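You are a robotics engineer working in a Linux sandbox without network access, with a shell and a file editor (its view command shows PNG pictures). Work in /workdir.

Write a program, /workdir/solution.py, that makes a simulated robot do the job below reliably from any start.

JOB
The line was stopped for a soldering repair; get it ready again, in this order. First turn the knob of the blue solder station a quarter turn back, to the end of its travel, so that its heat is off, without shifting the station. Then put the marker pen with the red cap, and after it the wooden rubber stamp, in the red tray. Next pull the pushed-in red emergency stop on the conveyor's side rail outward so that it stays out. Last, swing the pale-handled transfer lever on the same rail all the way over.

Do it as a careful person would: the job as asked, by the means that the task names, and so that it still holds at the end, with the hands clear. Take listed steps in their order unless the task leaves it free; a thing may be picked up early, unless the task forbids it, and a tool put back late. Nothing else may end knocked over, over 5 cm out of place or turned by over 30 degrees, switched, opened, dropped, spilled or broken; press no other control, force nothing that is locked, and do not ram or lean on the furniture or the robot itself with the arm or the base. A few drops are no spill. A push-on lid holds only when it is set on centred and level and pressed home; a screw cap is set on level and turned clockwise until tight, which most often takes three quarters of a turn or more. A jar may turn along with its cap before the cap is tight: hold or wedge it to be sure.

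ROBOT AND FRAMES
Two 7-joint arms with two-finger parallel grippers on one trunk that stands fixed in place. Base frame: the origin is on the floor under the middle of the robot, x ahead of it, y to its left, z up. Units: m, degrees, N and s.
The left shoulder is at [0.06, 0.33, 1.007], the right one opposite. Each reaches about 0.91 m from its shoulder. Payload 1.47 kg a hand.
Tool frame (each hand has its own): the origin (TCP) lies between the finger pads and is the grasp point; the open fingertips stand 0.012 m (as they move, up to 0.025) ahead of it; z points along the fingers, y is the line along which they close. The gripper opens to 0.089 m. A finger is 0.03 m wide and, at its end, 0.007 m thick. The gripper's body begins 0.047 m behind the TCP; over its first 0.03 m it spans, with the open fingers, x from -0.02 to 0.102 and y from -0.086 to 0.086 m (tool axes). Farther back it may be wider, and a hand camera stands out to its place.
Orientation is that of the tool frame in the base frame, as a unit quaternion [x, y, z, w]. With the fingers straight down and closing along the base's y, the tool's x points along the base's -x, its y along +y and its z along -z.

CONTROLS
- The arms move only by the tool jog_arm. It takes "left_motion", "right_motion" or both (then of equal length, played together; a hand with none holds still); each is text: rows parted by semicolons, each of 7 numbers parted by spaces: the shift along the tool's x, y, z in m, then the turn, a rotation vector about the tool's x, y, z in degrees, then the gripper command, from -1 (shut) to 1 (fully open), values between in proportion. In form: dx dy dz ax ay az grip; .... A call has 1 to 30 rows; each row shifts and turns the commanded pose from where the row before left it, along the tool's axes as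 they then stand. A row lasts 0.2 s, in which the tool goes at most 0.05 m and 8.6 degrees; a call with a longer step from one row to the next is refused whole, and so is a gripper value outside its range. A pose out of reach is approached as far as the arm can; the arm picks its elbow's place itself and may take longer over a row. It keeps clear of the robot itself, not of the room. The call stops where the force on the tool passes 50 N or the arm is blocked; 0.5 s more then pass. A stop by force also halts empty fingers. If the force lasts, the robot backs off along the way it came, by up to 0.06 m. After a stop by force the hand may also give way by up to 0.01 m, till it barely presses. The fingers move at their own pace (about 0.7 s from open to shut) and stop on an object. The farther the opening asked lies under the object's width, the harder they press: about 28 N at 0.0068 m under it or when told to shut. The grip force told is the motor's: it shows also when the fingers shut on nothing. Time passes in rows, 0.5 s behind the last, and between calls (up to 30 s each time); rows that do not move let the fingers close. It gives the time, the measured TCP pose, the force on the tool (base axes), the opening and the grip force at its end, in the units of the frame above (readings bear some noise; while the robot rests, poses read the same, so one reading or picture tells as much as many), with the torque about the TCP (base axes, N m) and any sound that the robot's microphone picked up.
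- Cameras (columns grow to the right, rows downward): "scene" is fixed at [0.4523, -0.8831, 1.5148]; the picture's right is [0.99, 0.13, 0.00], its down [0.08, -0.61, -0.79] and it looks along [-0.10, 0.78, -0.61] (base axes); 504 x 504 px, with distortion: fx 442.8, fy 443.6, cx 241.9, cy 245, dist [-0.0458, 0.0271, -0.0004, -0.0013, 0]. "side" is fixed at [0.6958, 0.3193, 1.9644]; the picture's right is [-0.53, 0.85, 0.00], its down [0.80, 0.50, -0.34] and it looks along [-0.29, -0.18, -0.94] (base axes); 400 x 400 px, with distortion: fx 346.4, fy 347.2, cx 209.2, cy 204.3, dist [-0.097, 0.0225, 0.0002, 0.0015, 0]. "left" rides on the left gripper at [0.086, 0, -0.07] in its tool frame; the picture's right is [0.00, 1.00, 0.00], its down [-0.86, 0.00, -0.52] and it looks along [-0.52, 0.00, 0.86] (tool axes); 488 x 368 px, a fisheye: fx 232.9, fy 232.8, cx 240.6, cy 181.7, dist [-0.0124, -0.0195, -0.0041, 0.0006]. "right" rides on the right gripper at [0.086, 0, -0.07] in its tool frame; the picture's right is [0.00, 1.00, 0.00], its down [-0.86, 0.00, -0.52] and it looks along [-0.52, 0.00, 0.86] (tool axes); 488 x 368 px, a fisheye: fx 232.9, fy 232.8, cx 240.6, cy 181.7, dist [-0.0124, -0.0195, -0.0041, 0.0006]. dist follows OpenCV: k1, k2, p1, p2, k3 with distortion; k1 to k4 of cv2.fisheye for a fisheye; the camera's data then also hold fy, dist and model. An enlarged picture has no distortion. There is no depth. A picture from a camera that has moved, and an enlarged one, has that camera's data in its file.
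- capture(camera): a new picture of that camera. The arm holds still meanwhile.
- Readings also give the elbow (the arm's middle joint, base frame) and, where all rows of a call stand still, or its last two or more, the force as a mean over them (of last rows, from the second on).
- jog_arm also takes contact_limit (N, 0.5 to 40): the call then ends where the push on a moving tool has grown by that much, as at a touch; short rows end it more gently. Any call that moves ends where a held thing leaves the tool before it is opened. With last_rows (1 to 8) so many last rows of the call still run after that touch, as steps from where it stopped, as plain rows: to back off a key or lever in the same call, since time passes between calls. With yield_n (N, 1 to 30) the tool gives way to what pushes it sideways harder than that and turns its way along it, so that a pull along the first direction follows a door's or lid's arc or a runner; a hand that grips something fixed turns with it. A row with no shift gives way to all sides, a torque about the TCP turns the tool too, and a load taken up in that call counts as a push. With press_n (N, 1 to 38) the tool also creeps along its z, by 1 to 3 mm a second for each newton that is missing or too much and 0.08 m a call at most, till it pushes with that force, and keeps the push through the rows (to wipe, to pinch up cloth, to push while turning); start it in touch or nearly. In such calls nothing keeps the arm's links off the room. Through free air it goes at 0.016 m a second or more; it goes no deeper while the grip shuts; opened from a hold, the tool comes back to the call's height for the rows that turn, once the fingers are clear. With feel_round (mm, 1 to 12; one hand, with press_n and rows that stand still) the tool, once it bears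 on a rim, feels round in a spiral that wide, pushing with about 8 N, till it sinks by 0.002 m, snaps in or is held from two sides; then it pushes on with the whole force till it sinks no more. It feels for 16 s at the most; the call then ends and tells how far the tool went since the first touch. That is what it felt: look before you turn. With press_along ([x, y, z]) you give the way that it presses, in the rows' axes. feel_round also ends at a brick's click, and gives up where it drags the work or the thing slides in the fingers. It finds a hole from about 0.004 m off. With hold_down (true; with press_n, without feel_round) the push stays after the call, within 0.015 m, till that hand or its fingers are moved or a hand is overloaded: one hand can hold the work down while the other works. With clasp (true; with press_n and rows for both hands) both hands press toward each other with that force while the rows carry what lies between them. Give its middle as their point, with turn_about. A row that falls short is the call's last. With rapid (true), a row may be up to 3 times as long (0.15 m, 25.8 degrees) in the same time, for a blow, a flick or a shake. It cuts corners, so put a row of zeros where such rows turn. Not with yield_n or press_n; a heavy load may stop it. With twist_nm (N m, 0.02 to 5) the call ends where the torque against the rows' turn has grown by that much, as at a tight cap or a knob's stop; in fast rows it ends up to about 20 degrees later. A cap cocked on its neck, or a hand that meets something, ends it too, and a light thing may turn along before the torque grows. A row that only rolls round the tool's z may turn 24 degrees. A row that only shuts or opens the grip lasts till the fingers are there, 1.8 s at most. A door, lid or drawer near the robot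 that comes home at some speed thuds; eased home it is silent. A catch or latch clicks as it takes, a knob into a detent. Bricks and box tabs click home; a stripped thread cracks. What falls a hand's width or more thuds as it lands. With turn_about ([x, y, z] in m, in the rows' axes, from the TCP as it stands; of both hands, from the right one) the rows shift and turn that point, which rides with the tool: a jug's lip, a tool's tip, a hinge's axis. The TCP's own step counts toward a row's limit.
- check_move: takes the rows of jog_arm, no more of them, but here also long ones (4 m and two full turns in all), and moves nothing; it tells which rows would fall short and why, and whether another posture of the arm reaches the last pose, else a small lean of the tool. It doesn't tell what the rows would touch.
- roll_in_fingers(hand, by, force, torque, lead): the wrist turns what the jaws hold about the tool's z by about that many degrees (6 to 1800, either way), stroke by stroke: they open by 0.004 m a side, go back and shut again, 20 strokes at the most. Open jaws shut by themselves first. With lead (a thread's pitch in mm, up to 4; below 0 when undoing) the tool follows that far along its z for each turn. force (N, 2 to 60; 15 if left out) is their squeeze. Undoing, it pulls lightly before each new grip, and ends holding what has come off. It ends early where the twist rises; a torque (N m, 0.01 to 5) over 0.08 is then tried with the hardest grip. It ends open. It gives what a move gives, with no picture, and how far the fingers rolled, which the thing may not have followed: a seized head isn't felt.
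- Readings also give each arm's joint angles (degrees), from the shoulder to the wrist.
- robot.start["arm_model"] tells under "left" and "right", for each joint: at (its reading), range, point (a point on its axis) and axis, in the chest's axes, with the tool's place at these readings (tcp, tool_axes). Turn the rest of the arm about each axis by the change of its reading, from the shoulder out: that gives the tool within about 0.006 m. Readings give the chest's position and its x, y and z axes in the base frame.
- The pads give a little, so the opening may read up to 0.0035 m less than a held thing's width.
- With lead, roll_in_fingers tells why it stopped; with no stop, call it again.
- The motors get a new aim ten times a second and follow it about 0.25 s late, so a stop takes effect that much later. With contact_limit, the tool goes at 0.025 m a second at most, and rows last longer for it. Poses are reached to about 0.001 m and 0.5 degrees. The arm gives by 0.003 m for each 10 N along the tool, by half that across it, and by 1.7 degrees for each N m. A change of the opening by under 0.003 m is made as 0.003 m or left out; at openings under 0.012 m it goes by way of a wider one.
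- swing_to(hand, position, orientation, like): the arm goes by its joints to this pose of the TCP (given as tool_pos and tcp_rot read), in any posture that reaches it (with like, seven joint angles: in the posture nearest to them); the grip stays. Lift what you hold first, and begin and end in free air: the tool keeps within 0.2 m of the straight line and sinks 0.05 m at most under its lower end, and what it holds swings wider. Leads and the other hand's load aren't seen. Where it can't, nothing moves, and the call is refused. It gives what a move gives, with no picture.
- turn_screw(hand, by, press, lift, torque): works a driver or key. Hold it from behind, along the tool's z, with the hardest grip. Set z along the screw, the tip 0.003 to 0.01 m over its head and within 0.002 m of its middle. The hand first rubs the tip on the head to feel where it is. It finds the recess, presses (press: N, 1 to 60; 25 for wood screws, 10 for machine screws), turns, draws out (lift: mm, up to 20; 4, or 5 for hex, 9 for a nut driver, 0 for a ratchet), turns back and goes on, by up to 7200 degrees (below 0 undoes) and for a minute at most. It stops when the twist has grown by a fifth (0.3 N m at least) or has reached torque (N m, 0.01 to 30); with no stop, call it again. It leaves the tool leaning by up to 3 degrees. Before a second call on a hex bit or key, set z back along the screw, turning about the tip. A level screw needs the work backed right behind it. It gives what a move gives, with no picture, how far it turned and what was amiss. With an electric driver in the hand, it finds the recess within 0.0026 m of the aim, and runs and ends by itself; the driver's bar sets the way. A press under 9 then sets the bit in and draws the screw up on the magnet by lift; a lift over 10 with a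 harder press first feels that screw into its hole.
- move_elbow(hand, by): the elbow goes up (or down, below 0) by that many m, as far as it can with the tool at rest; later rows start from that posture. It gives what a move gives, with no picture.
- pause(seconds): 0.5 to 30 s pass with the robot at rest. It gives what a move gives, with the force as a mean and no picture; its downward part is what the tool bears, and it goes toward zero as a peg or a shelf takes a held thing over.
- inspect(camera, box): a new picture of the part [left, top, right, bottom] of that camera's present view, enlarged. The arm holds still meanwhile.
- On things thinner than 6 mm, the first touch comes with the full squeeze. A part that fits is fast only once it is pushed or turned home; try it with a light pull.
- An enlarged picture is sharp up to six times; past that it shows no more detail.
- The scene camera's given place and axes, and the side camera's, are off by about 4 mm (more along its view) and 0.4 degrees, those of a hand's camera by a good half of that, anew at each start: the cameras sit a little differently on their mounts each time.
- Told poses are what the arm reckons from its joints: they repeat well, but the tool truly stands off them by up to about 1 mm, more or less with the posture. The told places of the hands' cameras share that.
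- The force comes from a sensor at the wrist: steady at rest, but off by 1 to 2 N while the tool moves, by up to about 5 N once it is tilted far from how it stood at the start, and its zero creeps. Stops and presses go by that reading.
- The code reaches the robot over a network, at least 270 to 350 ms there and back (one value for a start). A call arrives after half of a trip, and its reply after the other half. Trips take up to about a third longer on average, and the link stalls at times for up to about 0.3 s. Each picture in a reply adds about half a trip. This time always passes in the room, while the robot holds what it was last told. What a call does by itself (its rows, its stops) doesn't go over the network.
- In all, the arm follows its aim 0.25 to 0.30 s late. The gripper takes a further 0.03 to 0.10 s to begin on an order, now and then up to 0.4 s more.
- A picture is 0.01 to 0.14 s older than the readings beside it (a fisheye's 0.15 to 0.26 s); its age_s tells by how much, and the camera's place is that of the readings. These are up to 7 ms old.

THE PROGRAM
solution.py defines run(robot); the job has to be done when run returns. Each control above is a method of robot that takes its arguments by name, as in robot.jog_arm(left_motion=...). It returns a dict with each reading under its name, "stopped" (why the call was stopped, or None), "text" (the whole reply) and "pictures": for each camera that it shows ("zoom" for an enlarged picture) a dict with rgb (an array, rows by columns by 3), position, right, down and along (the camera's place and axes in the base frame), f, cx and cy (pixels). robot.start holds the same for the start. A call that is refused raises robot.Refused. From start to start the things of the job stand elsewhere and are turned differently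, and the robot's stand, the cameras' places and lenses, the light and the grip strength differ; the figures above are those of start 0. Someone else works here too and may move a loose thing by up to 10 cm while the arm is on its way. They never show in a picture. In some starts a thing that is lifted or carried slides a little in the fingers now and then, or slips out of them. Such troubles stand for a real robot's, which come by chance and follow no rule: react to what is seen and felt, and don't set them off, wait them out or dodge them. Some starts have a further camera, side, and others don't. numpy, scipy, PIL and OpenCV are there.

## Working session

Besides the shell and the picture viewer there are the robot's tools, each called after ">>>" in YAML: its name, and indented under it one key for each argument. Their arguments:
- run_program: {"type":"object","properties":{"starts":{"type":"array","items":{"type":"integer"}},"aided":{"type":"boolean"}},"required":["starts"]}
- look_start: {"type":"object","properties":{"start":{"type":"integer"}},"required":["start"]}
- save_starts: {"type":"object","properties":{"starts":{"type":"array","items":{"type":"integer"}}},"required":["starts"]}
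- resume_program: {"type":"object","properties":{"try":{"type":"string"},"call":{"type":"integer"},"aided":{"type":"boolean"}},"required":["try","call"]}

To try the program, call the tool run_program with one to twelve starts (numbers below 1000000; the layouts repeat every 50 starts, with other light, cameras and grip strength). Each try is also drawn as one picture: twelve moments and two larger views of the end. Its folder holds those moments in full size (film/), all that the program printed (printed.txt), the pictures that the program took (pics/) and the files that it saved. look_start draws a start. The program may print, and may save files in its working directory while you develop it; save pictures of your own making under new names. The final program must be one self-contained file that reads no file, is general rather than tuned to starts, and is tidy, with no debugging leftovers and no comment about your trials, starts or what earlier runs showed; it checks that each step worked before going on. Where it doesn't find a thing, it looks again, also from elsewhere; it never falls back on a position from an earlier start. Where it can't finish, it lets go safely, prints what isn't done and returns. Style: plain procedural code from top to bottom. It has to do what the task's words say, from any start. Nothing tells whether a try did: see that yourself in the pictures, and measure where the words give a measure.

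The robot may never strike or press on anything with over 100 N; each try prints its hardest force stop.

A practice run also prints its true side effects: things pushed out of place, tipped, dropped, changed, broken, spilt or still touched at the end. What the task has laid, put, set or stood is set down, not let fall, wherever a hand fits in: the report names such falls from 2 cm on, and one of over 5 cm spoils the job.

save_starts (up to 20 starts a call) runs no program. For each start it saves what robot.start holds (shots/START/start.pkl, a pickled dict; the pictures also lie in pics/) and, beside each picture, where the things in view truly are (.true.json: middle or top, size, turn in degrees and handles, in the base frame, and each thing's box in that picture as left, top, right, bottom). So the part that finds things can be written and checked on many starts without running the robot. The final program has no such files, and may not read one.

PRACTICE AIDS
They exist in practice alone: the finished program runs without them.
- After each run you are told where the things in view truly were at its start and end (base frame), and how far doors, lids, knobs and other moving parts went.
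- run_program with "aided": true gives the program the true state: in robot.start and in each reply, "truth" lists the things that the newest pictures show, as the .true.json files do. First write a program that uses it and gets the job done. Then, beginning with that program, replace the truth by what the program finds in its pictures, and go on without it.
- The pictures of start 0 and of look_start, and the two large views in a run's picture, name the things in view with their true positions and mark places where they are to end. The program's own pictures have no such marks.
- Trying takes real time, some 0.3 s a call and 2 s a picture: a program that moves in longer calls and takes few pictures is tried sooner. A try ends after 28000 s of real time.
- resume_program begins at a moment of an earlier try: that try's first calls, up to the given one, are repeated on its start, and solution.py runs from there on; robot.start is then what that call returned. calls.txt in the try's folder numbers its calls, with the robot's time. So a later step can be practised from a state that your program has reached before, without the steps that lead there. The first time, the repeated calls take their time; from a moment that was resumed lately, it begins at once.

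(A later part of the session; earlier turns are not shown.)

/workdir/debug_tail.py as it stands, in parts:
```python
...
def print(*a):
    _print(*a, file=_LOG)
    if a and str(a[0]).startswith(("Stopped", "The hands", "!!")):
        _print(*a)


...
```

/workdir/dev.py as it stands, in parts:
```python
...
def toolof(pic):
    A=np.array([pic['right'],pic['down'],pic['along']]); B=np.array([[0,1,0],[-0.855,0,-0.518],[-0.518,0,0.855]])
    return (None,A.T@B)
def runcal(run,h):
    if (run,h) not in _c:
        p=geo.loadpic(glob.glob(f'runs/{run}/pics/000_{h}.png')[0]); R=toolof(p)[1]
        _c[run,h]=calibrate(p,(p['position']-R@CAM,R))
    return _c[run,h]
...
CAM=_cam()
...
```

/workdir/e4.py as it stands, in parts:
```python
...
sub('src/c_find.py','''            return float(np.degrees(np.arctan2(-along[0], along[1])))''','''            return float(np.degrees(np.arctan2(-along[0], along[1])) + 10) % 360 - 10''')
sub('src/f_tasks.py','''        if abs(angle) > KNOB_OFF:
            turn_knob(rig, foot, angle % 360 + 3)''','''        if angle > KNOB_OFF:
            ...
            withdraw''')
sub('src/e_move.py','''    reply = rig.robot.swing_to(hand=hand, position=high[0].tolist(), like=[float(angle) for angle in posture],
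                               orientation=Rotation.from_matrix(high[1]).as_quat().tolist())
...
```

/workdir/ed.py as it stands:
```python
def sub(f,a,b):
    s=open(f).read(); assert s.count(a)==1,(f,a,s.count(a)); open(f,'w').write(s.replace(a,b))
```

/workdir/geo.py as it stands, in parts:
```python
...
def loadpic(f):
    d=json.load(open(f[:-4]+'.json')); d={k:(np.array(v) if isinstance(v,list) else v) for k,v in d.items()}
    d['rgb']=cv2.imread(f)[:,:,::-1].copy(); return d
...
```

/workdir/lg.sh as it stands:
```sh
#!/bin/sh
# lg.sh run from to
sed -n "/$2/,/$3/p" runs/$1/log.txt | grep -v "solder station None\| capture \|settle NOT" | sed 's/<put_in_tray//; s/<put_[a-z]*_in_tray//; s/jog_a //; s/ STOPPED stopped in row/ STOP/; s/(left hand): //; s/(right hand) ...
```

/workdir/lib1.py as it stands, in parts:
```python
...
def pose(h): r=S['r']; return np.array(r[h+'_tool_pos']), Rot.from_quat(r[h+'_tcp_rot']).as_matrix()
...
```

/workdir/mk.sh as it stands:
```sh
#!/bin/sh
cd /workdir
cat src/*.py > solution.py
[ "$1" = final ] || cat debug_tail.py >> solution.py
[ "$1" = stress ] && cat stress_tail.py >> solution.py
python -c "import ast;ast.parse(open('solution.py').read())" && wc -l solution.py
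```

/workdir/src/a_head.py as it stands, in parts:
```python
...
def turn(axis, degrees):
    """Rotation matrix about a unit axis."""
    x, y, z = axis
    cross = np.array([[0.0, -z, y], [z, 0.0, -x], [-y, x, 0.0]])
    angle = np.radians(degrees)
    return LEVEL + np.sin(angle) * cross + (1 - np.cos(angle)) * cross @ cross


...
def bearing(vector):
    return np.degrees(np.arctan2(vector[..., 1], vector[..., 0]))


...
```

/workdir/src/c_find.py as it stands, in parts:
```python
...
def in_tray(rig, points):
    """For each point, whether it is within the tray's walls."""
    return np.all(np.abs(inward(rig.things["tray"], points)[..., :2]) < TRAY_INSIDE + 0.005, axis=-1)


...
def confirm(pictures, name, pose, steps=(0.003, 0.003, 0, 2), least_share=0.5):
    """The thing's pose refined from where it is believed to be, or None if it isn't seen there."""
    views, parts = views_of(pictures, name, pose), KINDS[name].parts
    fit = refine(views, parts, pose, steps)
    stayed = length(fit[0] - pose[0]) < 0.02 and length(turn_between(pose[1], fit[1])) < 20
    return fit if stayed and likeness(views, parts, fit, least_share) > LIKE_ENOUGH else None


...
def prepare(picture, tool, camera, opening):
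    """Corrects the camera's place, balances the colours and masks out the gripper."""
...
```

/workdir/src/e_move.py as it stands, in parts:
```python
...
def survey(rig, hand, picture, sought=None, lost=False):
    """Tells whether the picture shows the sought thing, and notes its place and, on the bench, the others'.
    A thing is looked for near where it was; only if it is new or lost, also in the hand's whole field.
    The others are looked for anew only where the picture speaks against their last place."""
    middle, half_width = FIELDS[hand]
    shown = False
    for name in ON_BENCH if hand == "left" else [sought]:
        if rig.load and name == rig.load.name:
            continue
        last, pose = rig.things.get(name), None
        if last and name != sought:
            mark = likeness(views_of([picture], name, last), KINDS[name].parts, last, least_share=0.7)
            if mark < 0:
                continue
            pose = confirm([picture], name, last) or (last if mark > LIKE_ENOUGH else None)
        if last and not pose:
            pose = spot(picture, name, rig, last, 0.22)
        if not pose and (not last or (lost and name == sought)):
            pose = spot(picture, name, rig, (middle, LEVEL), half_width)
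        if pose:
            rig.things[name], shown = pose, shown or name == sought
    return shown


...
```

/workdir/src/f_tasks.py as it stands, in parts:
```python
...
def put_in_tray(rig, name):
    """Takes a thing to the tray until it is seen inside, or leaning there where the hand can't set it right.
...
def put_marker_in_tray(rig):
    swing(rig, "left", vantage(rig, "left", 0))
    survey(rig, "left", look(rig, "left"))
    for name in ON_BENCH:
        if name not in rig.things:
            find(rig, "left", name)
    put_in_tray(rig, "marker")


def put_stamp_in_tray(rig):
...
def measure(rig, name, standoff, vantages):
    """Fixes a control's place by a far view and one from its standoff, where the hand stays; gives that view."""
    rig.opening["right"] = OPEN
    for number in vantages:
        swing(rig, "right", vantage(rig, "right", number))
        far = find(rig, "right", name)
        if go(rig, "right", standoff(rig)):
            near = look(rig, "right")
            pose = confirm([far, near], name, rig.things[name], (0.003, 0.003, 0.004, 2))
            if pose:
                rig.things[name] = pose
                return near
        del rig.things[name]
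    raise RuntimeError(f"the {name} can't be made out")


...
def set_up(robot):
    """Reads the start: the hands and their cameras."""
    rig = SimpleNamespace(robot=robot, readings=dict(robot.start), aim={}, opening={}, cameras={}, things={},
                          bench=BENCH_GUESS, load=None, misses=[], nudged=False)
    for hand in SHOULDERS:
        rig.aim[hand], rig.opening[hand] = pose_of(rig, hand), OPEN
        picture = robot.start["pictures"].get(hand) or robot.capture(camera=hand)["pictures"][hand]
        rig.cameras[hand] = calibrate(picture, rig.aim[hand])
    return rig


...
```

```bash
cd /workdir && ./lg.sh 019_start26 "Done: turn" "Done: put the stamp" | cut -c1-220; echo; ./lg.sh 019_start29 "Done: turn" "Done: put the stamp" | cut -c1-220
```

```text
Done: turn the heat off
 22 t 48.3 l r10 withdraw<swing p[0.2881, 0.6437, 1.0658] F[0.0, -0.1, 0.2] w0.0888
 23 t 52.4 l swing r1 swing p[0.5235, 0.2059, 1.065] F[0.2, -0.1, 0.4] w0.0888 TRUTH tray=[[0.746, 0.163, 0.79], 58.0, 0]
       confirm tray [0.7494 0.1624 0.765 ] yaw 59.0 err [ 3.4 -0.6] like 0.98
       confirm stamp [0.4492 0.1669 0.765 ] yaw 116.5 err [-0.8 -2.1] like 0.87
       plan w17/41 tilt 10 twist -65 at [0.7385 0.1489 0.7976] in tray [-0.0172  0.0024  0.0326]
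 25 t 59.3 l r23 travel<pick p[0.3598, 0.044, 0.922] F[0.1, -0.2, -0.2] w0.0404
       confirm tray [0.7463 0.1643 0.765 ] yaw 57.5 err [0.3 1.3] like 0.96
       spot marker [0.3592 0.0444 0.774 ] yaw -93.0 err [1.2 0.4] like 0.91
       plan w17/41 tilt 10 twist -66 at [0.7349 0.1511 0.7976] in tray [-0.0172  0.0025  0.0326]
 27 t 62.4 l r6 travel<pick p[0.3594, 0.0439, 0.8422] F[0.4, 0.0, 0.1] w0.0404
       confirm marker [0.3596 0.0442 0.774 ] yaw -92.8 err [1.6 0.2] like 0.92
 29 t 67.2 l r18 close_in<pick p[0.36, 0.044, 0.7899] F[0.0, 0.0, 0.6] w0.0404 STOP 17 touch 
 30 t 68.3 l r1 close_in<pick p[0.3596, 0.0442, 0.7928] F[0.3, 0.0, -0.2] w0.0404
 31 t 70.0 l r2 set_fingers<pick p[0.3597, 0.0441, 0.7928] F[-0.1, 0.0, 0.0] w0.0164 TRUTH pen=[[0.358, 0.044, 0.774], -93.0, 1]
       plan w17/0 tilt 10 twist -66 at [0.7352 0.151  0.7987] in tray [-0.0172  0.0021  0.0327]
 32 t 75.8 l r24 travel<deliver p[0.7355, 0.1509, 0.8648] F[-0.1, 0.0, -0.3] w0.0164 TRUTH pen=[[0.737, 0.151, 0.846], -83.0, 9]
       look IN HAND off by (tool axes) [0.3 1.4 0.7] yaw -83 vs -83.0 tilt 9
       confirm tray [0.7463 0.1635 0.7661] yaw 58.6 err [0.3 0.5] like 0.90
 34 t 80.4 l r15 lower<deliver p[0.7354, 0.1496, 0.8067] F[0.0, -0.2, -0.2] w0.0164 TRUTH pen=[[0.737, 0.149, 0.787], -82.0, 9]
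 35 t 82.7 l r7 lower<deliver p[0.7355, 0.1495, 0.7983] F[0.0, -0.2, -0.3] w0.0164 TRUTH pen=[[0.737, 0.149, 0.779], -82.0, 9]
 36 t 84.2 l r2 set_fingers<let_go p[0.7356, 0.1494, 0.7986] F[0.2, 0.0, -0.1] w0.0296 TRUTH pen=[[0.738, 0.15, 0.778], -82.0, 0]
 37 t 86.0 l r5 withdraw p[0.7143, 0.1469, 0.9173] F[-0.3, 0.3, -0.4] w0.0296
       confirm tray [0.7466 0.1643 0.7661] yaw 58.6 err [0.6 1.3] like 0.96
       spot marker [0.7395 0.1538 0.7791] yaw -82.0 err [1.5 3.8] like 0.88
       confirm stamp [0.4509 0.1677 0.7661] yaw 120.8 err [ 0.9 -1.3] like 0.87
Done: put the marker in the tray
       plan w31/55 tilt 20 twist -24 at [0.7814 0.2016 0.8338] in tray [ 0.05   -0.0103  0.0677]
 39 t 91.4 l r16 travel<pick p[0.4107, 0.1903, 0.952] F[0.2, 0.1, -0.3] w0.0545
       confirm solder station [0.3899 0.5292 0.7661] yaw -0.0 err [1.9 1.2] like 0.86
       spot stamp [0.45   0.1681 0.7661] yaw 115.5 err [ 0.  -0.9] like 0.90
       plan w31/55 tilt 20 twist -24 at [0.7814 0.2016 0.8338] in tray [ 0.05   -0.0103  0.0677]
 41 t 94.8 l r5 travel<pick p[0.4346, 0.1787, 0.8774] F[0.1, 0.0, -0.2] w0.0545
       confirm stamp [0.451  0.1688 0.7661] yaw 116.4 err [ 1.  -0.2] like 0.93
 43 t 98.9 l r13 close_in<pick p[0.45, 0.1696, 0.8305] F[0.2, -0.2, -0.1] w0.0545
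 44 t100.6 l r2 set_fingers<pick p[0.4499, 0.1696, 0.8306] F[-0.1, 0.1, 0.1] w0.0316 TRUTH stamp=[[0.45, 0.169, 0.804], 116.0, 0]
       plan w31/0 tilt 20 twist -24 at [0.7814 0.2016 0.8338] in tray [ 0.05   -0.0103  0.0677]
 45 t105.6 l r20 travel<deliver p[0.7815, 0.2009, 0.8998] F[-0.4, 0.1, -0.4] w0.0316 TRUTH stamp=[[0.782, 0.2, 0.872], 118.0, 0]
       look IN HAND off by (tool axes) [-1.1  0.6  0.8] yaw 119 vs 118.0 tilt 0
       confirm tray [0.7466 0.1643 0.7661] yaw 58.6 err [0.6 1.3] like 0.78
 47 t110.2 l r15 lower<deliver p[0.7819, 0.2011, 0.8424] F[-0.2, 0.0, -0.5] w0.0316 TRUTH stamp=[[0.782, 0.2, 0.815], 118.0, 0]
 48 t113.2 l r25 lower<deliver p[0.7822, 0.201, 0.835] F[-0.2, 0.2, 0.8] w0.0316 STOP 11 touch TRUTH stamp=[[0.782, 0.2, 0.808], 118.0, 0]
 49 t114.6 l r2 set_fingers<let_go p[0.7822, 0.2009, 0.835] F[-0.1, 0.0, -0.1] w0.0440 TRUTH stamp=[[0.783, 0.2, 0.807], 118.0, 0]
 50 t116.3 l r4 withdraw p[0.7562, 0.2166, 0.9153] F[-0.2, 0.3, 0.0] w0.0440
       confirm tray [0.7463 0.1639 0.7661] yaw 58.6 err [0.3 0.9] like 0.89
       confirm marker [0.7403 0.1495 0.7791] yaw -81.8 err [ 2.3 -0.5] like 0.95
       spot stamp [0.7832 0.2001 0.7701] yaw 120.0 err [0.2 0.1] like 0.91
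 52 t119.7 l r6 withdraw<swing p[0.7098, 0.2446, 1.0664] F[0.0, 0.3, 0.0] w0.0440
 53 t121.3 l swing r1 swing p[0.5907, 0.4741, 1.0664] F[-0.1, 0.1, 0.2] w0.0440
Done: put the stamp in the tray

Done: turn the heat off
 21 t 45.1 l r10 withdraw<swing p[0.3908, 0.6937, 1.0659] F[0.0, -0.1, -0.1] w0.0889
 22 t 48.7 l swing r1 swing p[0.5232, 0.2056, 1.0657] F[-0.2, 0.0, -0.2] w0.0889 TRUTH tray=[[0.834, 0.327, 0.79], 170.0, 0]
       confirm solder station [0.4915 0.5779 0.7656] yaw 1.5 err [2.5 0.9] like 0.86
       confirm tray [0.8381 0.3291 0.7656] yaw -10.0 err [4.1 2.1] like 0.97
       confirm marker [0.4167 0.3038 0.7746] yaw -53.0 err [1.7 3.8] like 0.90
       confirm stamp [0.7943 0.1185 0.7656] yaw 32.0 err [-1.7  2.5] like 0.91
       plan w17/41 tilt 28 twist -34 at [0.8265 0.3226 0.8002] in tray [-0.0102 -0.0084  0.0346]
 24 t 53.8 l r14 travel<pick p[0.3732, 0.3615, 0.9113] F[0.0, -0.2, 0.2] w0.0407 TRUTH tray=[[0.834, 0.327, 0.769], 170.0]
       confirm solder station [0.4916 0.5792 0.7656] yaw 0.1 err [2.6 2.2] like 0.88
       spot marker [0.4169 0.3015 0.7746] yaw -53.5 err [1.9 1.5] like 0.93
       plan w17/41 tilt 28 twist -34 at [0.8265 0.3226 0.8002] in tray [-0.0102 -0.0084  0.0346]
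 26 t 56.8 l r6 travel<pick p[0.3953, 0.3299, 0.84] F[0.2, -0.2, -0.2] w0.0407 TRUTH tray=[[0.834, 0.327, 0.79], 170.0, 0]
       confirm marker [0.4169 0.3007 0.7746] yaw -53.5 err [1.9 0.7] like 0.94
 28 t 61.6 l r17 close_in<pick p[0.4105, 0.3102, 0.7934] F[-0.2, -0.2, 0.1] w0.0407 STOP 17 touch 
 29 t 62.7 l r1 close_in<pick p[0.4103, 0.3096, 0.7965] F[-0.2, 0.3, 0.1] w0.0407
 30 t 64.3 l r2 set_fingers<pick p[0.4103, 0.3096, 0.7964] F[-0.1, -0.3, 0.2] w0.0169 TRUTH pen=[[0.415, 0.3, 0.774], -53.0, 1]
       plan w17/0 tilt 28 twist -34 at [0.8268 0.323  0.8006] in tray [-0.01   -0.008   0.0353]
 31 t 70.3 l r25 travel<deliver p[0.8267, 0.3221, 0.8671] F[-0.3, 0.2, -0.1] w0.0169 TRUTH pen=[[0.835, 0.315, 0.845], -30.0, 1]
       look IN HAND off by (tool axes) [-0.9  1.5  0.4] yaw -30 vs -30.0 tilt 1
       confirm tray [0.8358 0.3282 0.7653] yaw -10.5 err [1.8 1.2] like 0.88
 33 t 74.8 l r15 lower<deliver p[0.8244, 0.3216, 0.8091] F[-0.4, -0.2, -0.3] w0.0169 TRUTH pen=[[0.833, 0.315, 0.787], -30.0, 1]
 34 t 77.3 l r8 lower<deliver p[0.8244, 0.3215, 0.8002] F[-0.3, 0.0, 2.4] w0.0169 TRUTH pen=[[0.833, 0.315, 0.778], -30.0, 1]
 35 t 78.7 l r2 set_fingers<let_go p[0.8235, 0.3212, 0.7981] F[0.0, 0.2, -0.4] w0.0295 TRUTH pen=[[0.833, 0.314, 0.778], -30.0, 0] tray=[[0.833, 0.326, 0.79], 170.0, 0]
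 36 t 80.6 l r5 withdraw p[0.7698, 0.3528, 0.9155] F[-0.2, -0.2, -0.2] w0.0295
       confirm tray [0.8362 0.3269 0.7653] yaw -10.2 err [3.2 0.9] like 0.93
       spot marker [0.8356 0.3167 0.7783] yaw -30.0 err [2.6 2.7] like 0.75
       confirm stamp [0.796  0.1198 0.7653] yaw 35.1 err [0.  3.8] like 0.95
Done: put the marker in the tray
       plan w31/55 tilt 36 twist -14 at [0.8671 0.3457 0.8324] in tray [0.0271 0.024  0.067 ]
 38 t 85.8 l r16 travel<pick p[0.7304, 0.0736, 0.9334] F[0.0, 0.1, -0.5] w0.0547
       confirm tray [0.8336 0.3288 0.7653] yaw -9.4 err [0.6 2.8] like 0.91
       confirm marker None like 0.51
       spot marker [0.8925 0.4803 0.7743] yaw -101.0 err [ 59.5 166.3] like 0.57
       spot stamp [0.7956 0.1187 0.7653] yaw 28.5 err [-0.4  2.7] like 0.95
       plan w31/55 tilt 20 twist 23 at [0.8024 0.333  0.833 ] in tray [-0.0315 -0.0009  0.0677]
 40 t 90.5 l r12 travel<pick p[0.776, 0.1185, 0.8756] F[0.0, 0.0, -0.1] w0.0547
       confirm stamp [0.7964 0.1183 0.7653] yaw 34.5 err [0.4 2.3] like 0.92
 42 t 94.5 l r13 close_in<pick p[0.794, 0.1174, 0.8283] F[0.0, 0.0, 0.0] w0.0547
 43 t 96.2 l r2 set_fingers<pick p[0.794, 0.1173, 0.8287] F[-0.1, 0.3, 0.1] w0.0317 TRUTH stamp=[[0.796, 0.117, 0.804], 32.0, 0]
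       plan w31/0 tilt 20 twist 23 at [0.8024 0.333  0.833 ] in tray [-0.0315 -0.0009  0.0677]
 44 t100.4 l r15 travel<deliver p[0.8011, 0.3322, 0.8986] F[-0.1, 0.2, -0.8] w0.0317 TRUTH stamp=[[0.803, 0.333, 0.873], 48.0, 0]
       look IN HAND off by (tool axes) [ 0.6  0.1 -0.9] yaw 51 vs 48.0 tilt 0
       confirm tray [0.8351 0.3267 0.7653] yaw -10.4 err [2.1 0.7] like 0.75
 46 t104.5 l r15 lower<deliver p[0.8026, 0.3313, 0.8495] F[0.2, 0.0, 0.2] w0.0317 STOP 14 touch TRUTH stamp=[[0.804, 0.332, 0.824], 48.0, 0]
 47 t106.2 l r4 withdraw<deliver p[0.7725, 0.3196, 0.9352] F[0.2, 0.1, -0.4] w0.0317 TRUTH stamp=[[0.774, 0.32, 0.91], 47.0, 0]
       look IN HAND off by (tool axes) [-0.   0.2 -0.5] yaw 49 vs 47.0 tilt 0
       spot tray [0.8348 0.3268 0.7653] yaw -10.0 err [1.8 0.8] like 0.79
       confirm marker None like 0.00
       spot marker [0.8342 0.3166 0.7783] yaw -31.0 err [1.2 2.6] like 0.85
       plan w31/0 tilt 20 twist -75 at [0.7808 0.3135 0.833 ] in tray [-0.0509 -0.0225  0.0677]
 49 t111.8 l r19 travel<deliver p[0.7807, 0.3132, 0.8986] F[0.0, 0.0, -0.4] w0.0317 TRUTH stamp=[[0.781, 0.311, 0.873], -42.0, 1]
       look IN HAND off by (tool axes) [0.6 0.4 0.1] yaw -40 vs -42.0 tilt 1
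       confirm tray [0.8363 0.327  0.7653] yaw -10.3 err [3.3 1. ] like 0.76
 51 t116.3 l r15 lower<deliver p[0.7815, 0.3135, 0.8406] F[0.2, 0.1, -0.6] w0.0317 TRUTH pen=[[0.833, 0.314, 0.778], -31.0, 0] stamp=[[0.782, 0.312, 0.815], -43.0, 1]
 52 t119.3 l r25 lower<deliver p[0.7819, 0.3142, 0.8326] F[0.1, 0.0, 0.4] w0.0317 STOP 11 touch TRUTH pen=[[0.833, 0.314, 0.778], -32.0, 0] stamp=[[0.783, 0.312, 0.808], -43.0, 0]
 53 t120.8 l r2 set_fingers<let_go p[0.7819, 0.3142, 0.8326] F[0.1, 0.0, 0.1] w0.0439 TRUTH stamp=[[0.783, 0.312, 0.807], -43.0, 0]
 54 t122.4 l r4 withdraw p[0.7722, 0.3418, 0.9158] F[0.3, -0.2, -0.3] w0.0439
       confirm tray [0.8359 0.3266 0.7653] yaw -10.3 err [2.9 0.6] like 0.87
       confirm marker [0.8352 0.3158 0.7783] yaw -32.0 err [2.2 1.8] like 0.62
       spot stamp [0.784  0.3122 0.7693] yaw -43.0 err [1.  0.2] like 0.90
 56 t126.1 l r7 withdraw<swing p[0.7155, 0.3832, 1.0652] F[-0.1, 0.0, -0.3] w0.0439
 57 t128.8 l swing r1 swing p[0.5912, 0.4723, 1.0657] F[0.3, -0.1, -0.3] w0.0439
Done: put the stamp in the tray
```

```bash
cd /workdir && cat > w6.py <<'E'
from dev import *
for run in ('018_start26','019_start26'):
    ns=sorted(int(os.path.basename(f)[:3]) for f in glob.glob(f'runs/{run}/pics/*left.png'))
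    for n,w in zip(ns[-6:],(0.0164,0.0296,0.0545,0.0545,0.0316,0.044)):
        p=geo.loadpic(f'runs/{run}/pics/{n:03d}_left.png'); R=toolof(p)[1]
        p=prepare(p,(p['position']-R@CAM,R),runcal(run,'left'),w)
        t=confirm([p],'tray',(np.array([0.744,0.163,0.7655]),turn(Z,58)),least_share=0.3)
        print(run,n,(p['position']-R@CAM).round(4),None if t is None else (t[0],round(bearing(t[1][:,0]),1)))
E
python w6.py
python - <<'E'
from ed import sub
sub('src/e_move.py','''    The others are looked for anew only where the picture speaks against their last place."""''','''    The others are looked for anew only where the picture speaks against their last place, and what has
    been put in the tray only there."""''')
sub('src/e_move.py','''        if pose:
            rig.things[name], shown''','''        if pose and (name not in rig.stowed or in_tray(rig, pose[0])):
            rig.things[name], shown''')
sub('src/f_tasks.py','''    put_in_tray(rig, "marker")
''','''    put_in_tray(rig, "marker")
    rig.stowed.append("marker")
''')
sub('src/f_tasks.py','''load=None, misses=[], nudged=False)''','''load=None, stowed=[], misses=[], nudged=False)''')
E
```

```text
018_start26 43 [0.7387 0.1504 0.8636] (array([0.7468, 0.163 , 0.7655]), np.float64(58.8))
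018_start26 49 [0.7171 0.1451 0.9146] (array([0.7429, 0.1623, 0.7655]), np.float64(58.8))
018_start26 52 [0.4113 0.1901 0.9519] None
018_start26 54 [0.4381 0.1803 0.8759] None
018_start26 60 [0.7793 0.2028 0.8984] (array([0.7418, 0.1598, 0.7655]), np.float64(58.0))
018_start26 66 [0.7533 0.216  0.9157] (array([0.7436, 0.163 , 0.7655]), np.float64(58.1))
019_start26 43 [0.7386 0.1487 0.8646] (array([0.7466, 0.163 , 0.7655]), np.float64(58.0))
019_start26 49 [0.7177 0.1442 0.9164] (array([0.7468, 0.1636, 0.7655]), np.float64(58.5))
019_start26 52 [0.4142 0.1915 0.952 ] None
019_start26 54 [0.4382 0.1795 0.8772] None
019_start26 60 [0.7853 0.2019 0.9002] (array([0.7453, 0.1606, 0.7655]), np.float64(58.6))
019_start26 66 [0.76   0.2176 0.9163] (array([0.7466, 0.1615, 0.7655]), np.float64(59.0))
```

```bash
cd /workdir && ./mk.sh final && awk 'length>120' solution.py | wc -l && md5sum solution.py && cp solution.py final_v2.py && grep -n -A24 "^def survey" solution.py
```

```text
1223 solution.py
0
9b7e64d97c910394d8ab99a25c768a8a  solution.py
832:def survey(rig, hand, picture, sought=None, lost=False):
833-    """Tells whether the picture shows the sought thing, and notes its place and, on the bench, the others'.
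834-    A thing is looked for near where it was; only if it is new or lost, also in the hand's whole field.
835-    The others are looked for anew only where the picture speaks against their last place, and what has
836-    been put in the tray only there."""
837-    middle, half_width = FIELDS[hand]
838-    shown = False
839-    for name in ON_BENCH if hand == "left" else [sought]:
840-        if rig.load and name == rig.load.name:
841-            continue
842-        last, pose = rig.things.get(name), None
843-        if last and name != sought:
844-            mark = likeness(views_of([picture], name, last), KINDS[name].parts, last, least_share=0.7)
845-            if mark < 0:
846-                continue
847-            pose = confirm([picture], name, last) or (last if mark > LIKE_ENOUGH else None)
848-        if last and not pose:
849-            pose = spot(picture, name, rig, last, 0.22)
850-        if not pose and (not last or (lost and name == sought)):
851-            pose = spot(picture, name, rig, (middle, LEVEL), half_width)
852-        if pose and (name not in rig.stowed or in_tray(rig, pose[0])):
853-            rig.things[name], shown = pose, shown or name == sought
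854-    return shown
855-
856-
```

>>> run_program:
  starts: [30,31,32,33,34,35,36,37,38,39]

```text
start 30: the program ran to its end; ended at 190 s after 89 calls; force stops 0; side effects: none; picture: runs/020_start30/film.png
truly, at the start (base frame, m): solder station heat knob middle [0.381, 0.528, 0.793], turned to 90.0 degrees (shut 0.0, open 270.0); marker pen middle [0.378, 0.119, 0.774], turned 32.0 degrees; red reject tray top [0.753, 0.353, 0.769], turned 7.0 degrees; rubber stamp middle [0.589, 0.217, 0.803], turned 38.0 degrees; emergency stop middle [0.25, -0.43, 0.774], slid to 0.012 (shut 0.0, open 0.012); transfer lever middle [0.238, -0.21, 0.822], turned to 0.0 degrees (shut 0.0, open 50.0); solder station middle [0.462, 0.48, 0.833], turned -90.0 degrees
truly, at the end (base frame, m): solder station heat knob middle [0.38, 0.527, 0.793], turned to 0.0 degrees (shut 0.0, open 270.0); marker pen middle [0.74, 0.35, 0.778], turned 47.0 degrees; red reject tray top [0.753, 0.353, 0.769], turned 7.0 degrees; rubber stamp middle [0.805, 0.349, 0.807], turned 68.0 degrees; emergency stop middle [0.25, -0.43, 0.786], slid to 0.0 (shut 0.0, open 0.012); transfer lever middle [0.238, -0.117, 0.778], turned to 50.0 degrees (shut 0.0, open 50.0); solder station middle [0.462, 0.48, 0.833], turned -90.0 degrees; red reject tray middle [0.753, 0.353, 0.79], turned 7.0 degrees
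truly, parts that move: solder station heat knob turns from 0 (shut) to 270 (open) degrees: 90 at the start, -0 to 90.4 on the way, 0 at the end; emergency stop slides from 0 (shut) to 12 (open) mm: 12 at the start, -0 to 12 on the way, 0 at the end; transfer lever turns from 0 (shut) to 50 (open) degrees: 0 at the start, 0 to 50 on the way, 50 at the end; fan impeller turns from 0 (shut) to 360 (open) degrees: -0 at the start, -0 to -0 on the way, -0 at the end
Done: turn the heat off
Done: put the marker in the tray
Done: put the stamp in the tray
Done: pull the emergency stop out
Done: swing the lever over

start 31: the program ran to its end; ended at 192 s after 78 calls; force stops 0; side effects: none; picture: runs/020_start31/film.png
truly, at the start (base frame, m): solder station heat knob middle [0.431, 0.528, 0.793], turned to 90.0 degrees (shut 0.0, open 270.0); marker pen middle [0.353, 0.289, 0.774], turned 74.0 degrees; red reject tray top [0.855, 0.207, 0.769], turned 79.0 degrees; rubber stamp middle [0.452, 0.061, 0.803], turned 106.0 degrees; emergency stop middle [0.3, -0.43, 0.774], slid to 0.012 (shut 0.0, open 0.012); transfer lever middle [0.288, -0.21, 0.822], turned to 0.0 degrees (shut 0.0, open 50.0)
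truly, at the end (base frame, m): solder station heat knob middle [0.43, 0.528, 0.793], turned to 0.0 degrees (shut 0.0, open 270.0); marker pen middle [0.863, 0.217, 0.778], turned 39.0 degrees; red reject tray top [0.857, 0.204, 0.769], turned 79.0 degrees; rubber stamp middle [0.831, 0.258, 0.807], turned 79.0 degrees; emergency stop middle [0.3, -0.43, 0.786], slid to 0.0001 (shut 0.0, open 0.012); transfer lever middle [0.288, -0.117, 0.778], turned to 50.0 degrees (shut 0.0, open 50.0); solder station middle [0.512, 0.48, 0.833], turned -90.0 degrees; small axial fan middle [0.57, 0.87, 0.843], turned 110.0 degrees
truly, parts that move: solder station heat knob turns from 0 (shut) to 270 (open) degrees: 90 at the start, -0 to 90.2 on the way, 0 at the end; emergency stop slides from 0 (shut) to 12 (open) mm: 12 at the start, -0 to 12 on the way, 0.1 at the end; transfer lever turns from 0 (shut) to 50 (open) degrees: 0 at the start, 0 to 50 on the way, 50 at the end; fan impeller turns from 0 (shut) to 360 (open) degrees: -0 at the start, -0 to -0 on the way, -0 at the end
Done: turn the heat off
Done: put the marker in the tray
Done: put the stamp in the tray
Done: pull the emergency stop out
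Done: swing the lever over

start 32: the program ran to its end; ended at 191 s after 89 calls; force stops 0; side effects: none; picture: runs/020_start32/film.png
truly, at the start (base frame, m): solder station heat knob middle [0.48, 0.528, 0.793], turned to 90.0 degrees (shut 0.0, open 270.0); marker pen middle [0.417, 0.044, 0.774], turned -116.0 degrees; red reject tray top [0.748, 0.206, 0.769], turned 78.0 degrees; rubber stamp middle [0.493, 0.242, 0.803], turned 151.0 degrees; emergency stop middle [0.35, -0.43, 0.774], slid to 0.012 (shut 0.0, open 0.012); transfer lever middle [0.338, -0.21, 0.822], turned to 0.0 degrees (shut 0.0, open 50.0); solder station middle [0.562, 0.48, 0.833], turned -90.0 degrees; red reject tray middle [0.748, 0.206, 0.79], turned 78.0 degrees
truly, at the end (base frame, m): solder station heat knob middle [0.48, 0.527, 0.793], turned to 0.0 degrees (shut 0.0, open 270.0); marker pen middle [0.76, 0.2, 0.778], turned -83.0 degrees; red reject tray top [0.748, 0.206, 0.769], turned 78.0 degrees; rubber stamp middle [0.711, 0.164, 0.807], turned -96.0 degrees; emergency stop middle [0.35, -0.43, 0.786], slid to 0.0 (shut 0.0, open 0.012); transfer lever middle [0.338, -0.116, 0.778], turned to 50.0 degrees (shut 0.0, open 50.0); solder station middle [0.562, 0.48, 0.833], turned -90.0 degrees; red reject tray middle [0.748, 0.206, 0.79], turned 78.0 degrees; small axial fan middle [0.62, 0.87, 0.843], turned 110.0 degrees
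truly, parts that move: solder station heat knob turns from 0 (shut) to 270 (open) degrees: 90 at the start, -0 to 90.4 on the way, 0 at the end; emergency stop slides from 0 (shut) to 12 (open) mm: 12 at the start, -0 to 12 on the way, 0 at the end; transfer lever turns from 0 (shut) to 50 (open) degrees: 0 at the start, 0 to 50 on the way, 50 at the end; fan impeller turns from 0 (shut) to 360 (open) degrees: -0 at the start, -0 to -0 on the way, -0 at the end
Done: turn the heat off
Done: put the marker in the tray
Done: put the stamp in the tray
Done: pull the emergency stop out
Done: swing the lever over

start 33: the program ran to its end; ended at 178 s after 85 calls; force stops 0; side effects: none; picture: runs/020_start33/film.png
truly, at the start (base frame, m): solder station heat knob middle [0.48, 0.528, 0.793], turned to 90.0 degrees (shut 0.0, open 270.0); marker pen middle [0.559, 0.27, 0.774], turned -55.0 degrees; red reject tray top [0.828, 0.351, 0.769], turned 83.0 degrees; rubber stamp middle [0.599, 0.119, 0.803], turned -21.0 degrees; emergency stop middle [0.35, -0.43, 0.774], slid to 0.012 (shut 0.0, open 0.012); transfer lever middle [0.338, -0.21, 0.822], turned to 0.0 degrees (shut 0.0, open 50.0)
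truly, at the end (base frame, m): solder station heat knob middle [0.48, 0.527, 0.793], turned to 0.0 degrees (shut 0.0, open 270.0); marker pen middle [0.828, 0.337, 0.777], turned 44.0 degrees; red reject tray top [0.828, 0.351, 0.769], turned 83.0 degrees; rubber stamp middle [0.821, 0.404, 0.807], turned 23.0 degrees; emergency stop middle [0.35, -0.43, 0.786], slid to -0.0 (shut 0.0, open 0.012); transfer lever middle [0.338, -0.116, 0.779], turned to 50.0 degrees (shut 0.0, open 50.0); solder station middle [0.562, 0.48, 0.833], turned -90.0 degrees; red reject tray middle [0.828, 0.351, 0.79], turned 83.0 degrees; small axial fan middle [0.62, 0.87, 0.843], turned 110.0 degrees
truly, parts that move: solder station heat knob turns from 0 (shut) to 270 (open) degrees: 90 at the start, -0 to 90.4 on the way, 0 at the end; emergency stop slides from 0 (shut) to 12 (open) mm: 12 at the start, -0 to 12 on the way, -0 at the end; transfer lever turns from 0 (shut) to 50 (open) degrees: 0 at the start, 0 to 50 on the way, 50 at the end; fan impeller turns from 0 (shut) to 360 (open) degrees: -0 at the start, -0 to -0 on the way, -0 at the end
Done: turn the heat off
Done: put the marker in the tray
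Done: put the stamp in the tray
Done: pull the emergency stop out
Done: swing the lever over

start 34: the program ran to its end; ended at 188 s after 89 calls; force stops 0; side effects: none; picture: runs/020_start34/film.png
truly, at the start (base frame, m): solder station heat knob middle [0.48, 0.578, 0.793], turned to 90.0 degrees (shut 0.0, open 270.0); marker pen middle [0.524, 0.192, 0.774], turned 22.0 degrees; red reject tray top [0.846, 0.183, 0.769], turned 52.0 degrees; rubber stamp middle [0.647, 0.24, 0.803], turned -42.0 degrees; emergency stop middle [0.35, -0.38, 0.774], slid to 0.012 (shut 0.0, open 0.012); transfer lever middle [0.338, -0.16, 0.822], turned to 0.0 degrees (shut 0.0, open 50.0)
truly, at the end (base frame, m): solder station heat knob middle [0.48, 0.577, 0.793], turned to 0.0 degrees (shut 0.0, open 270.0); marker pen middle [0.839, 0.174, 0.778], turned 12.0 degrees; red reject tray top [0.846, 0.183, 0.769], turned 52.0 degrees; rubber stamp middle [0.869, 0.231, 0.807], turned -7.0 degrees; emergency stop middle [0.35, -0.38, 0.786], slid to 0.0 (shut 0.0, open 0.012); transfer lever middle [0.338, -0.066, 0.778], turned to 50.0 degrees (shut 0.0, open 50.0); solder station middle [0.562, 0.53, 0.833], turned -90.0 degrees
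truly, parts that move: solder station heat knob turns from 0 (shut) to 270 (open) degrees: 90 at the start, -0 to 90 on the way, 0 at the end; emergency stop slides from 0 (shut) to 12 (open) mm: 12 at the start, -0 to 12 on the way, 0 at the end; transfer lever turns from 0 (shut) to 50 (open) degrees: 0 at the start, 0 to 50 on the way, 50 at the end; fan impeller turns from 0 (shut) to 360 (open) degrees: -0 at the start, -0 to -0 on the way, -0 at the end
Done: turn the heat off
Done: put the marker in the tray
Done: put the stamp in the tray
Done: pull the emergency stop out
Done: swing the lever over

start 35: the program ran to its end; ended at 170 s after 79 calls; force stops 0; side effects: none; picture: runs/020_start35/film.png
truly, at the start (base frame, m): solder station heat knob middle [0.43, 0.578, 0.793], turned to 90.0 degrees (shut 0.0, open 270.0); marker pen middle [0.644, 0.32, 0.774], turned -163.0 degrees; red reject tray top [0.689, 0.18, 0.769], turned 179.0 degrees; rubber stamp middle [0.654, 0.057, 0.803], turned 32.0 degrees; emergency stop middle [0.3, -0.38, 0.774], slid to 0.012 (shut 0.0, open 0.012); transfer lever middle [0.288, -0.16, 0.822], turned to 0.0 degrees (shut 0.0, open 50.0); red reject tray middle [0.689, 0.18, 0.79], turned 179.0 degrees; solder station middle [0.512, 0.53, 0.833], turned -90.0 degrees
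truly, at the end (base frame, m): solder station heat knob middle [0.43, 0.577, 0.793], turned to 0.0 degrees (shut 0.0, open 270.0); marker pen middle [0.689, 0.194, 0.778], turned -161.0 degrees; red reject tray top [0.689, 0.18, 0.769], turned 179.0 degrees; rubber stamp middle [0.721, 0.154, 0.807], turned 27.0 degrees; emergency stop middle [0.3, -0.38, 0.786], slid to 0.0 (shut 0.0, open 0.012); transfer lever middle [0.288, -0.066, 0.778], turned to 50.0 degrees (shut 0.0, open 50.0); solder station middle [0.512, 0.53, 0.833], turned -90.0 degrees; red reject tray middle [0.689, 0.18, 0.79], turned 179.0 degrees
truly, parts that move: solder station heat knob turns from 0 (shut) to 270 (open) degrees: 90 at the start, 0 to 90.1 on the way, 0 at the end; emergency stop slides from 0 (shut) to 12 (open) mm: 12 at the start, -0 to 12 on the way, 0 at the end; transfer lever turns from 0 (shut) to 50 (open) degrees: 0 at the start, 0 to 50 on the way, 50 at the end; fan impeller turns from 0 (shut) to 360 (open) degrees: -0 at the start, -0 to -0 on the way, -0 at the end
Done: turn the heat off
Done: put the marker in the tray
Done: put the stamp in the tray
Done: pull the emergency stop out
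Done: swing the lever over

start 36: the program ran to its end; ended at 187 s after 85 calls; force stops 0; side effects: none; picture: runs/020_start36/film.png
truly, at the start (base frame, m): solder station heat knob middle [0.43, 0.578, 0.793], turned to 90.0 degrees (shut 0.0, open 270.0); marker pen middle [0.405, 0.289, 0.774], turned 75.0 degrees; red reject tray top [0.696, 0.172, 0.769], turned -105.0 degrees; rubber stamp middle [0.495, 0.212, 0.803], turned -125.0 degrees; emergency stop middle [0.3, -0.38, 0.774], slid to 0.012 (shut 0.0, open 0.012); transfer lever middle [0.288, -0.16, 0.822], turned to 0.0 degrees (shut 0.0, open 50.0); solder station middle [0.512, 0.53, 0.833], turned -90.0 degrees; small axial fan middle [0.57, 0.92, 0.843], turned 110.0 degrees; fan impeller middle [0.57, 0.92, 0.811], turned to -0.0 degrees (shut 0.0, open 360.0)
truly, at the end (base frame, m): solder station heat knob middle [0.43, 0.577, 0.793], turned to 0.0 degrees (shut 0.0, open 270.0); marker pen middle [0.687, 0.177, 0.778], turned 55.0 degrees; red reject tray top [0.696, 0.172, 0.769], turned -105.0 degrees; rubber stamp middle [0.694, 0.125, 0.807], turned -134.0 degrees; emergency stop middle [0.3, -0.38, 0.786], slid to 0.0001 (shut 0.0, open 0.012); transfer lever middle [0.288, -0.066, 0.778], turned to 50.0 degrees (shut 0.0, open 50.0); solder station middle [0.512, 0.53, 0.833], turned -90.0 degrees; red reject tray middle [0.696, 0.172, 0.79], turned -105.0 degrees
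truly, parts that move: solder station heat knob turns from 0 (shut) to 270 (open) degrees: 90 at the start, -0 to 90.1 on the way, 0 at the end; emergency stop slides from 0 (shut) to 12 (open) mm: 12 at the start, -0 to 12 on the way, 0.1 at the end; transfer lever turns from 0 (shut) to 50 (open) degrees: 0 at the start, 0 to 50 on the way, 50 at the end; fan impeller turns from 0 (shut) to 360 (open) degrees: -0 at the start, -0 to -0 on the way, -0 at the end
Done: turn the heat off
Done: put the marker in the tray
Done: put the stamp in the tray
Done: pull the emergency stop out
Done: swing the lever over

start 37: the program ran to its end; ended at 169 s after 79 calls; force stops 0; side effects: none; picture: runs/020_start37/film.png
truly, at the start (base frame, m): solder station heat knob middle [0.38, 0.528, 0.793], turned to 90.0 degrees (shut 0.0, open 270.0); marker pen middle [0.306, 0.15, 0.774], turned 90.0 degrees; red reject tray top [0.486, 0.227, 0.769], turned 143.0 degrees; rubber stamp middle [0.325, 0.032, 0.803], turned -86.0 degrees; emergency stop middle [0.25, -0.43, 0.774], slid to 0.012 (shut 0.0, open 0.012); transfer lever middle [0.238, -0.21, 0.822], turned to 0.0 degrees (shut 0.0, open 50.0); red reject tray middle [0.486, 0.227, 0.79], turned 143.0 degrees; solder station middle [0.462, 0.48, 0.833], turned -90.0 degrees
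truly, at the end (base frame, m): solder station heat knob middle [0.38, 0.527, 0.793], turned to 0.0 degrees (shut 0.0, open 270.0); marker pen middle [0.495, 0.236, 0.778], turned 124.0 degrees; red reject tray top [0.486, 0.227, 0.769], turned 143.0 degrees; rubber stamp middle [0.432, 0.238, 0.807], turned -36.0 degrees; emergency stop middle [0.25, -0.43, 0.786], slid to 0.0 (shut 0.0, open 0.012); transfer lever middle [0.238, -0.116, 0.778], turned to 50.0 degrees (shut 0.0, open 50.0); solder station middle [0.461, 0.48, 0.833], turned -90.0 degrees; red reject tray middle [0.486, 0.227, 0.79], turned 143.0 degrees
truly, parts that move: solder station heat knob turns from 0 (shut) to 270 (open) degrees: 90 at the start, -0 to 90.1 on the way, 0 at the end; emergency stop slides from 0 (shut) to 12 (open) mm: 12 at the start, -0 to 12 on the way, 0 at the end; transfer lever turns from 0 (shut) to 50 (open) degrees: 0 at the start, 0 to 50 on the way, 50 at the end; fan impeller turns from 0 (shut) to 360 (open) degrees: -0 at the start, -0 to -0 on the way, -0 at the end
Done: turn the heat off
Done: put the marker in the tray
Done: put the stamp in the tray
Done: pull the emergency stop out
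Done: swing the lever over

start 38: the program ran to its end; ended at 166 s after 77 calls; force stops 0; side effects: none; picture: runs/020_start38/film.png
truly, at the start (base frame, m): solder station heat knob middle [0.38, 0.528, 0.793], turned to 90.0 degrees (shut 0.0, open 270.0); marker pen middle [0.33, 0.334, 0.774], turned -3.0 degrees; red reject tray top [0.644, 0.358, 0.769], turned 75.0 degrees; rubber stamp middle [0.354, 0.163, 0.803], turned -32.0 degrees; emergency stop middle [0.25, -0.43, 0.774], slid to 0.012 (shut 0.0, open 0.012); transfer lever middle [0.238, -0.21, 0.822], turned to 0.0 degrees (shut 0.0, open 50.0); solder station middle [0.462, 0.48, 0.833], turned -90.0 degrees; red reject tray middle [0.644, 0.358, 0.79], turned 75.0 degrees
truly, at the end (base frame, m): solder station heat knob middle [0.38, 0.527, 0.793], turned to 0.0 degrees (shut 0.0, open 270.0); marker pen middle [0.65, 0.371, 0.778], turned 34.0 degrees; red reject tray top [0.644, 0.358, 0.769], turned 75.0 degrees; rubber stamp middle [0.643, 0.308, 0.807], turned 13.0 degrees; emergency stop middle [0.25, -0.43, 0.786], slid to 0.0 (shut 0.0, open 0.012); transfer lever middle [0.238, -0.116, 0.778], turned to 50.0 degrees (shut 0.0, open 50.0); solder station middle [0.461, 0.48, 0.833], turned -90.0 degrees; red reject tray middle [0.644, 0.358, 0.79], turned 75.0 degrees
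truly, parts that move: solder station heat knob turns from 0 (shut) to 270 (open) degrees: 90 at the start, -0 to 90.4 on the way, 0 at the end; emergency stop slides from 0 (shut) to 12 (open) mm: 12 at the start, -0 to 12 on the way, 0 at the end; transfer lever turns from 0 (shut) to 50 (open) degrees: 0 at the start, 0 to 50 on the way, 50 at the end; fan impeller turns from 0 (shut) to 360 (open) degrees: -0 at the start, -0 to -0 on the way, -0 at the end
Done: turn the heat off
Done: put the marker in the tray
Done: put the stamp in the tray
Done: pull the emergency stop out
Done: swing the lever over

start 39: the program ran to its end; ended at 189 s after 87 calls; force stops 0; side effects: none; picture: runs/020_start39/film.png
truly, at the start (base frame, m): solder station heat knob middle [0.48, 0.478, 0.793], turned to 90.0 degrees (shut 0.0, open 270.0); marker pen middle [0.451, 0.092, 0.774], turned 179.0 degrees; red reject tray top [0.78, 0.118, 0.769], turned 12.0 degrees; rubber stamp middle [0.71, -0.027, 0.803], turned 40.0 degrees; emergency stop middle [0.35, -0.48, 0.774], slid to 0.012 (shut 0.0, open 0.012); transfer lever middle [0.338, -0.26, 0.822], turned to 0.0 degrees (shut 0.0, open 50.0)
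truly, at the end (base frame, m): solder station heat knob middle [0.48, 0.477, 0.793], turned to 0.0 degrees (shut 0.0, open 270.0); marker pen middle [0.785, 0.107, 0.778], turned 173.0 degrees; red reject tray top [0.78, 0.118, 0.769], turned 12.0 degrees; rubber stamp middle [0.805, 0.147, 0.807], turned 12.0 degrees; emergency stop middle [0.35, -0.48, 0.786], slid to 0.0 (shut 0.0, open 0.012); transfer lever middle [0.338, -0.166, 0.778], turned to 50.0 degrees (shut 0.0, open 50.0); solder station middle [0.562, 0.43, 0.833], turned -90.0 degrees; small axial fan middle [0.62, 0.82, 0.843], turned 110.0 degrees; fan impeller middle [0.62, 0.82, 0.811], turned to -0.0 degrees (shut 0.0, open 360.0)
truly, parts that move: solder station heat knob turns from 0 (shut) to 270 (open) degrees: 90 at the start, -0 to 90 on the way, 0 at the end; emergency stop slides from 0 (shut) to 12 (open) mm: 12 at the start, -0 to 12 on the way, 0 at the end; transfer lever turns from 0 (shut) to 50 (open) degrees: 0 at the start, 0 to 50 on the way, 50 at the end; fan impeller turns from 0 (shut) to 360 (open) degrees: -0 at the start, -0 to -0 on the way, -0 at the end
Done: turn the heat off
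Done: put the marker in the tray
Done: put the stamp in the tray
Done: pull the emergency stop out
Done: swing the lever over
```

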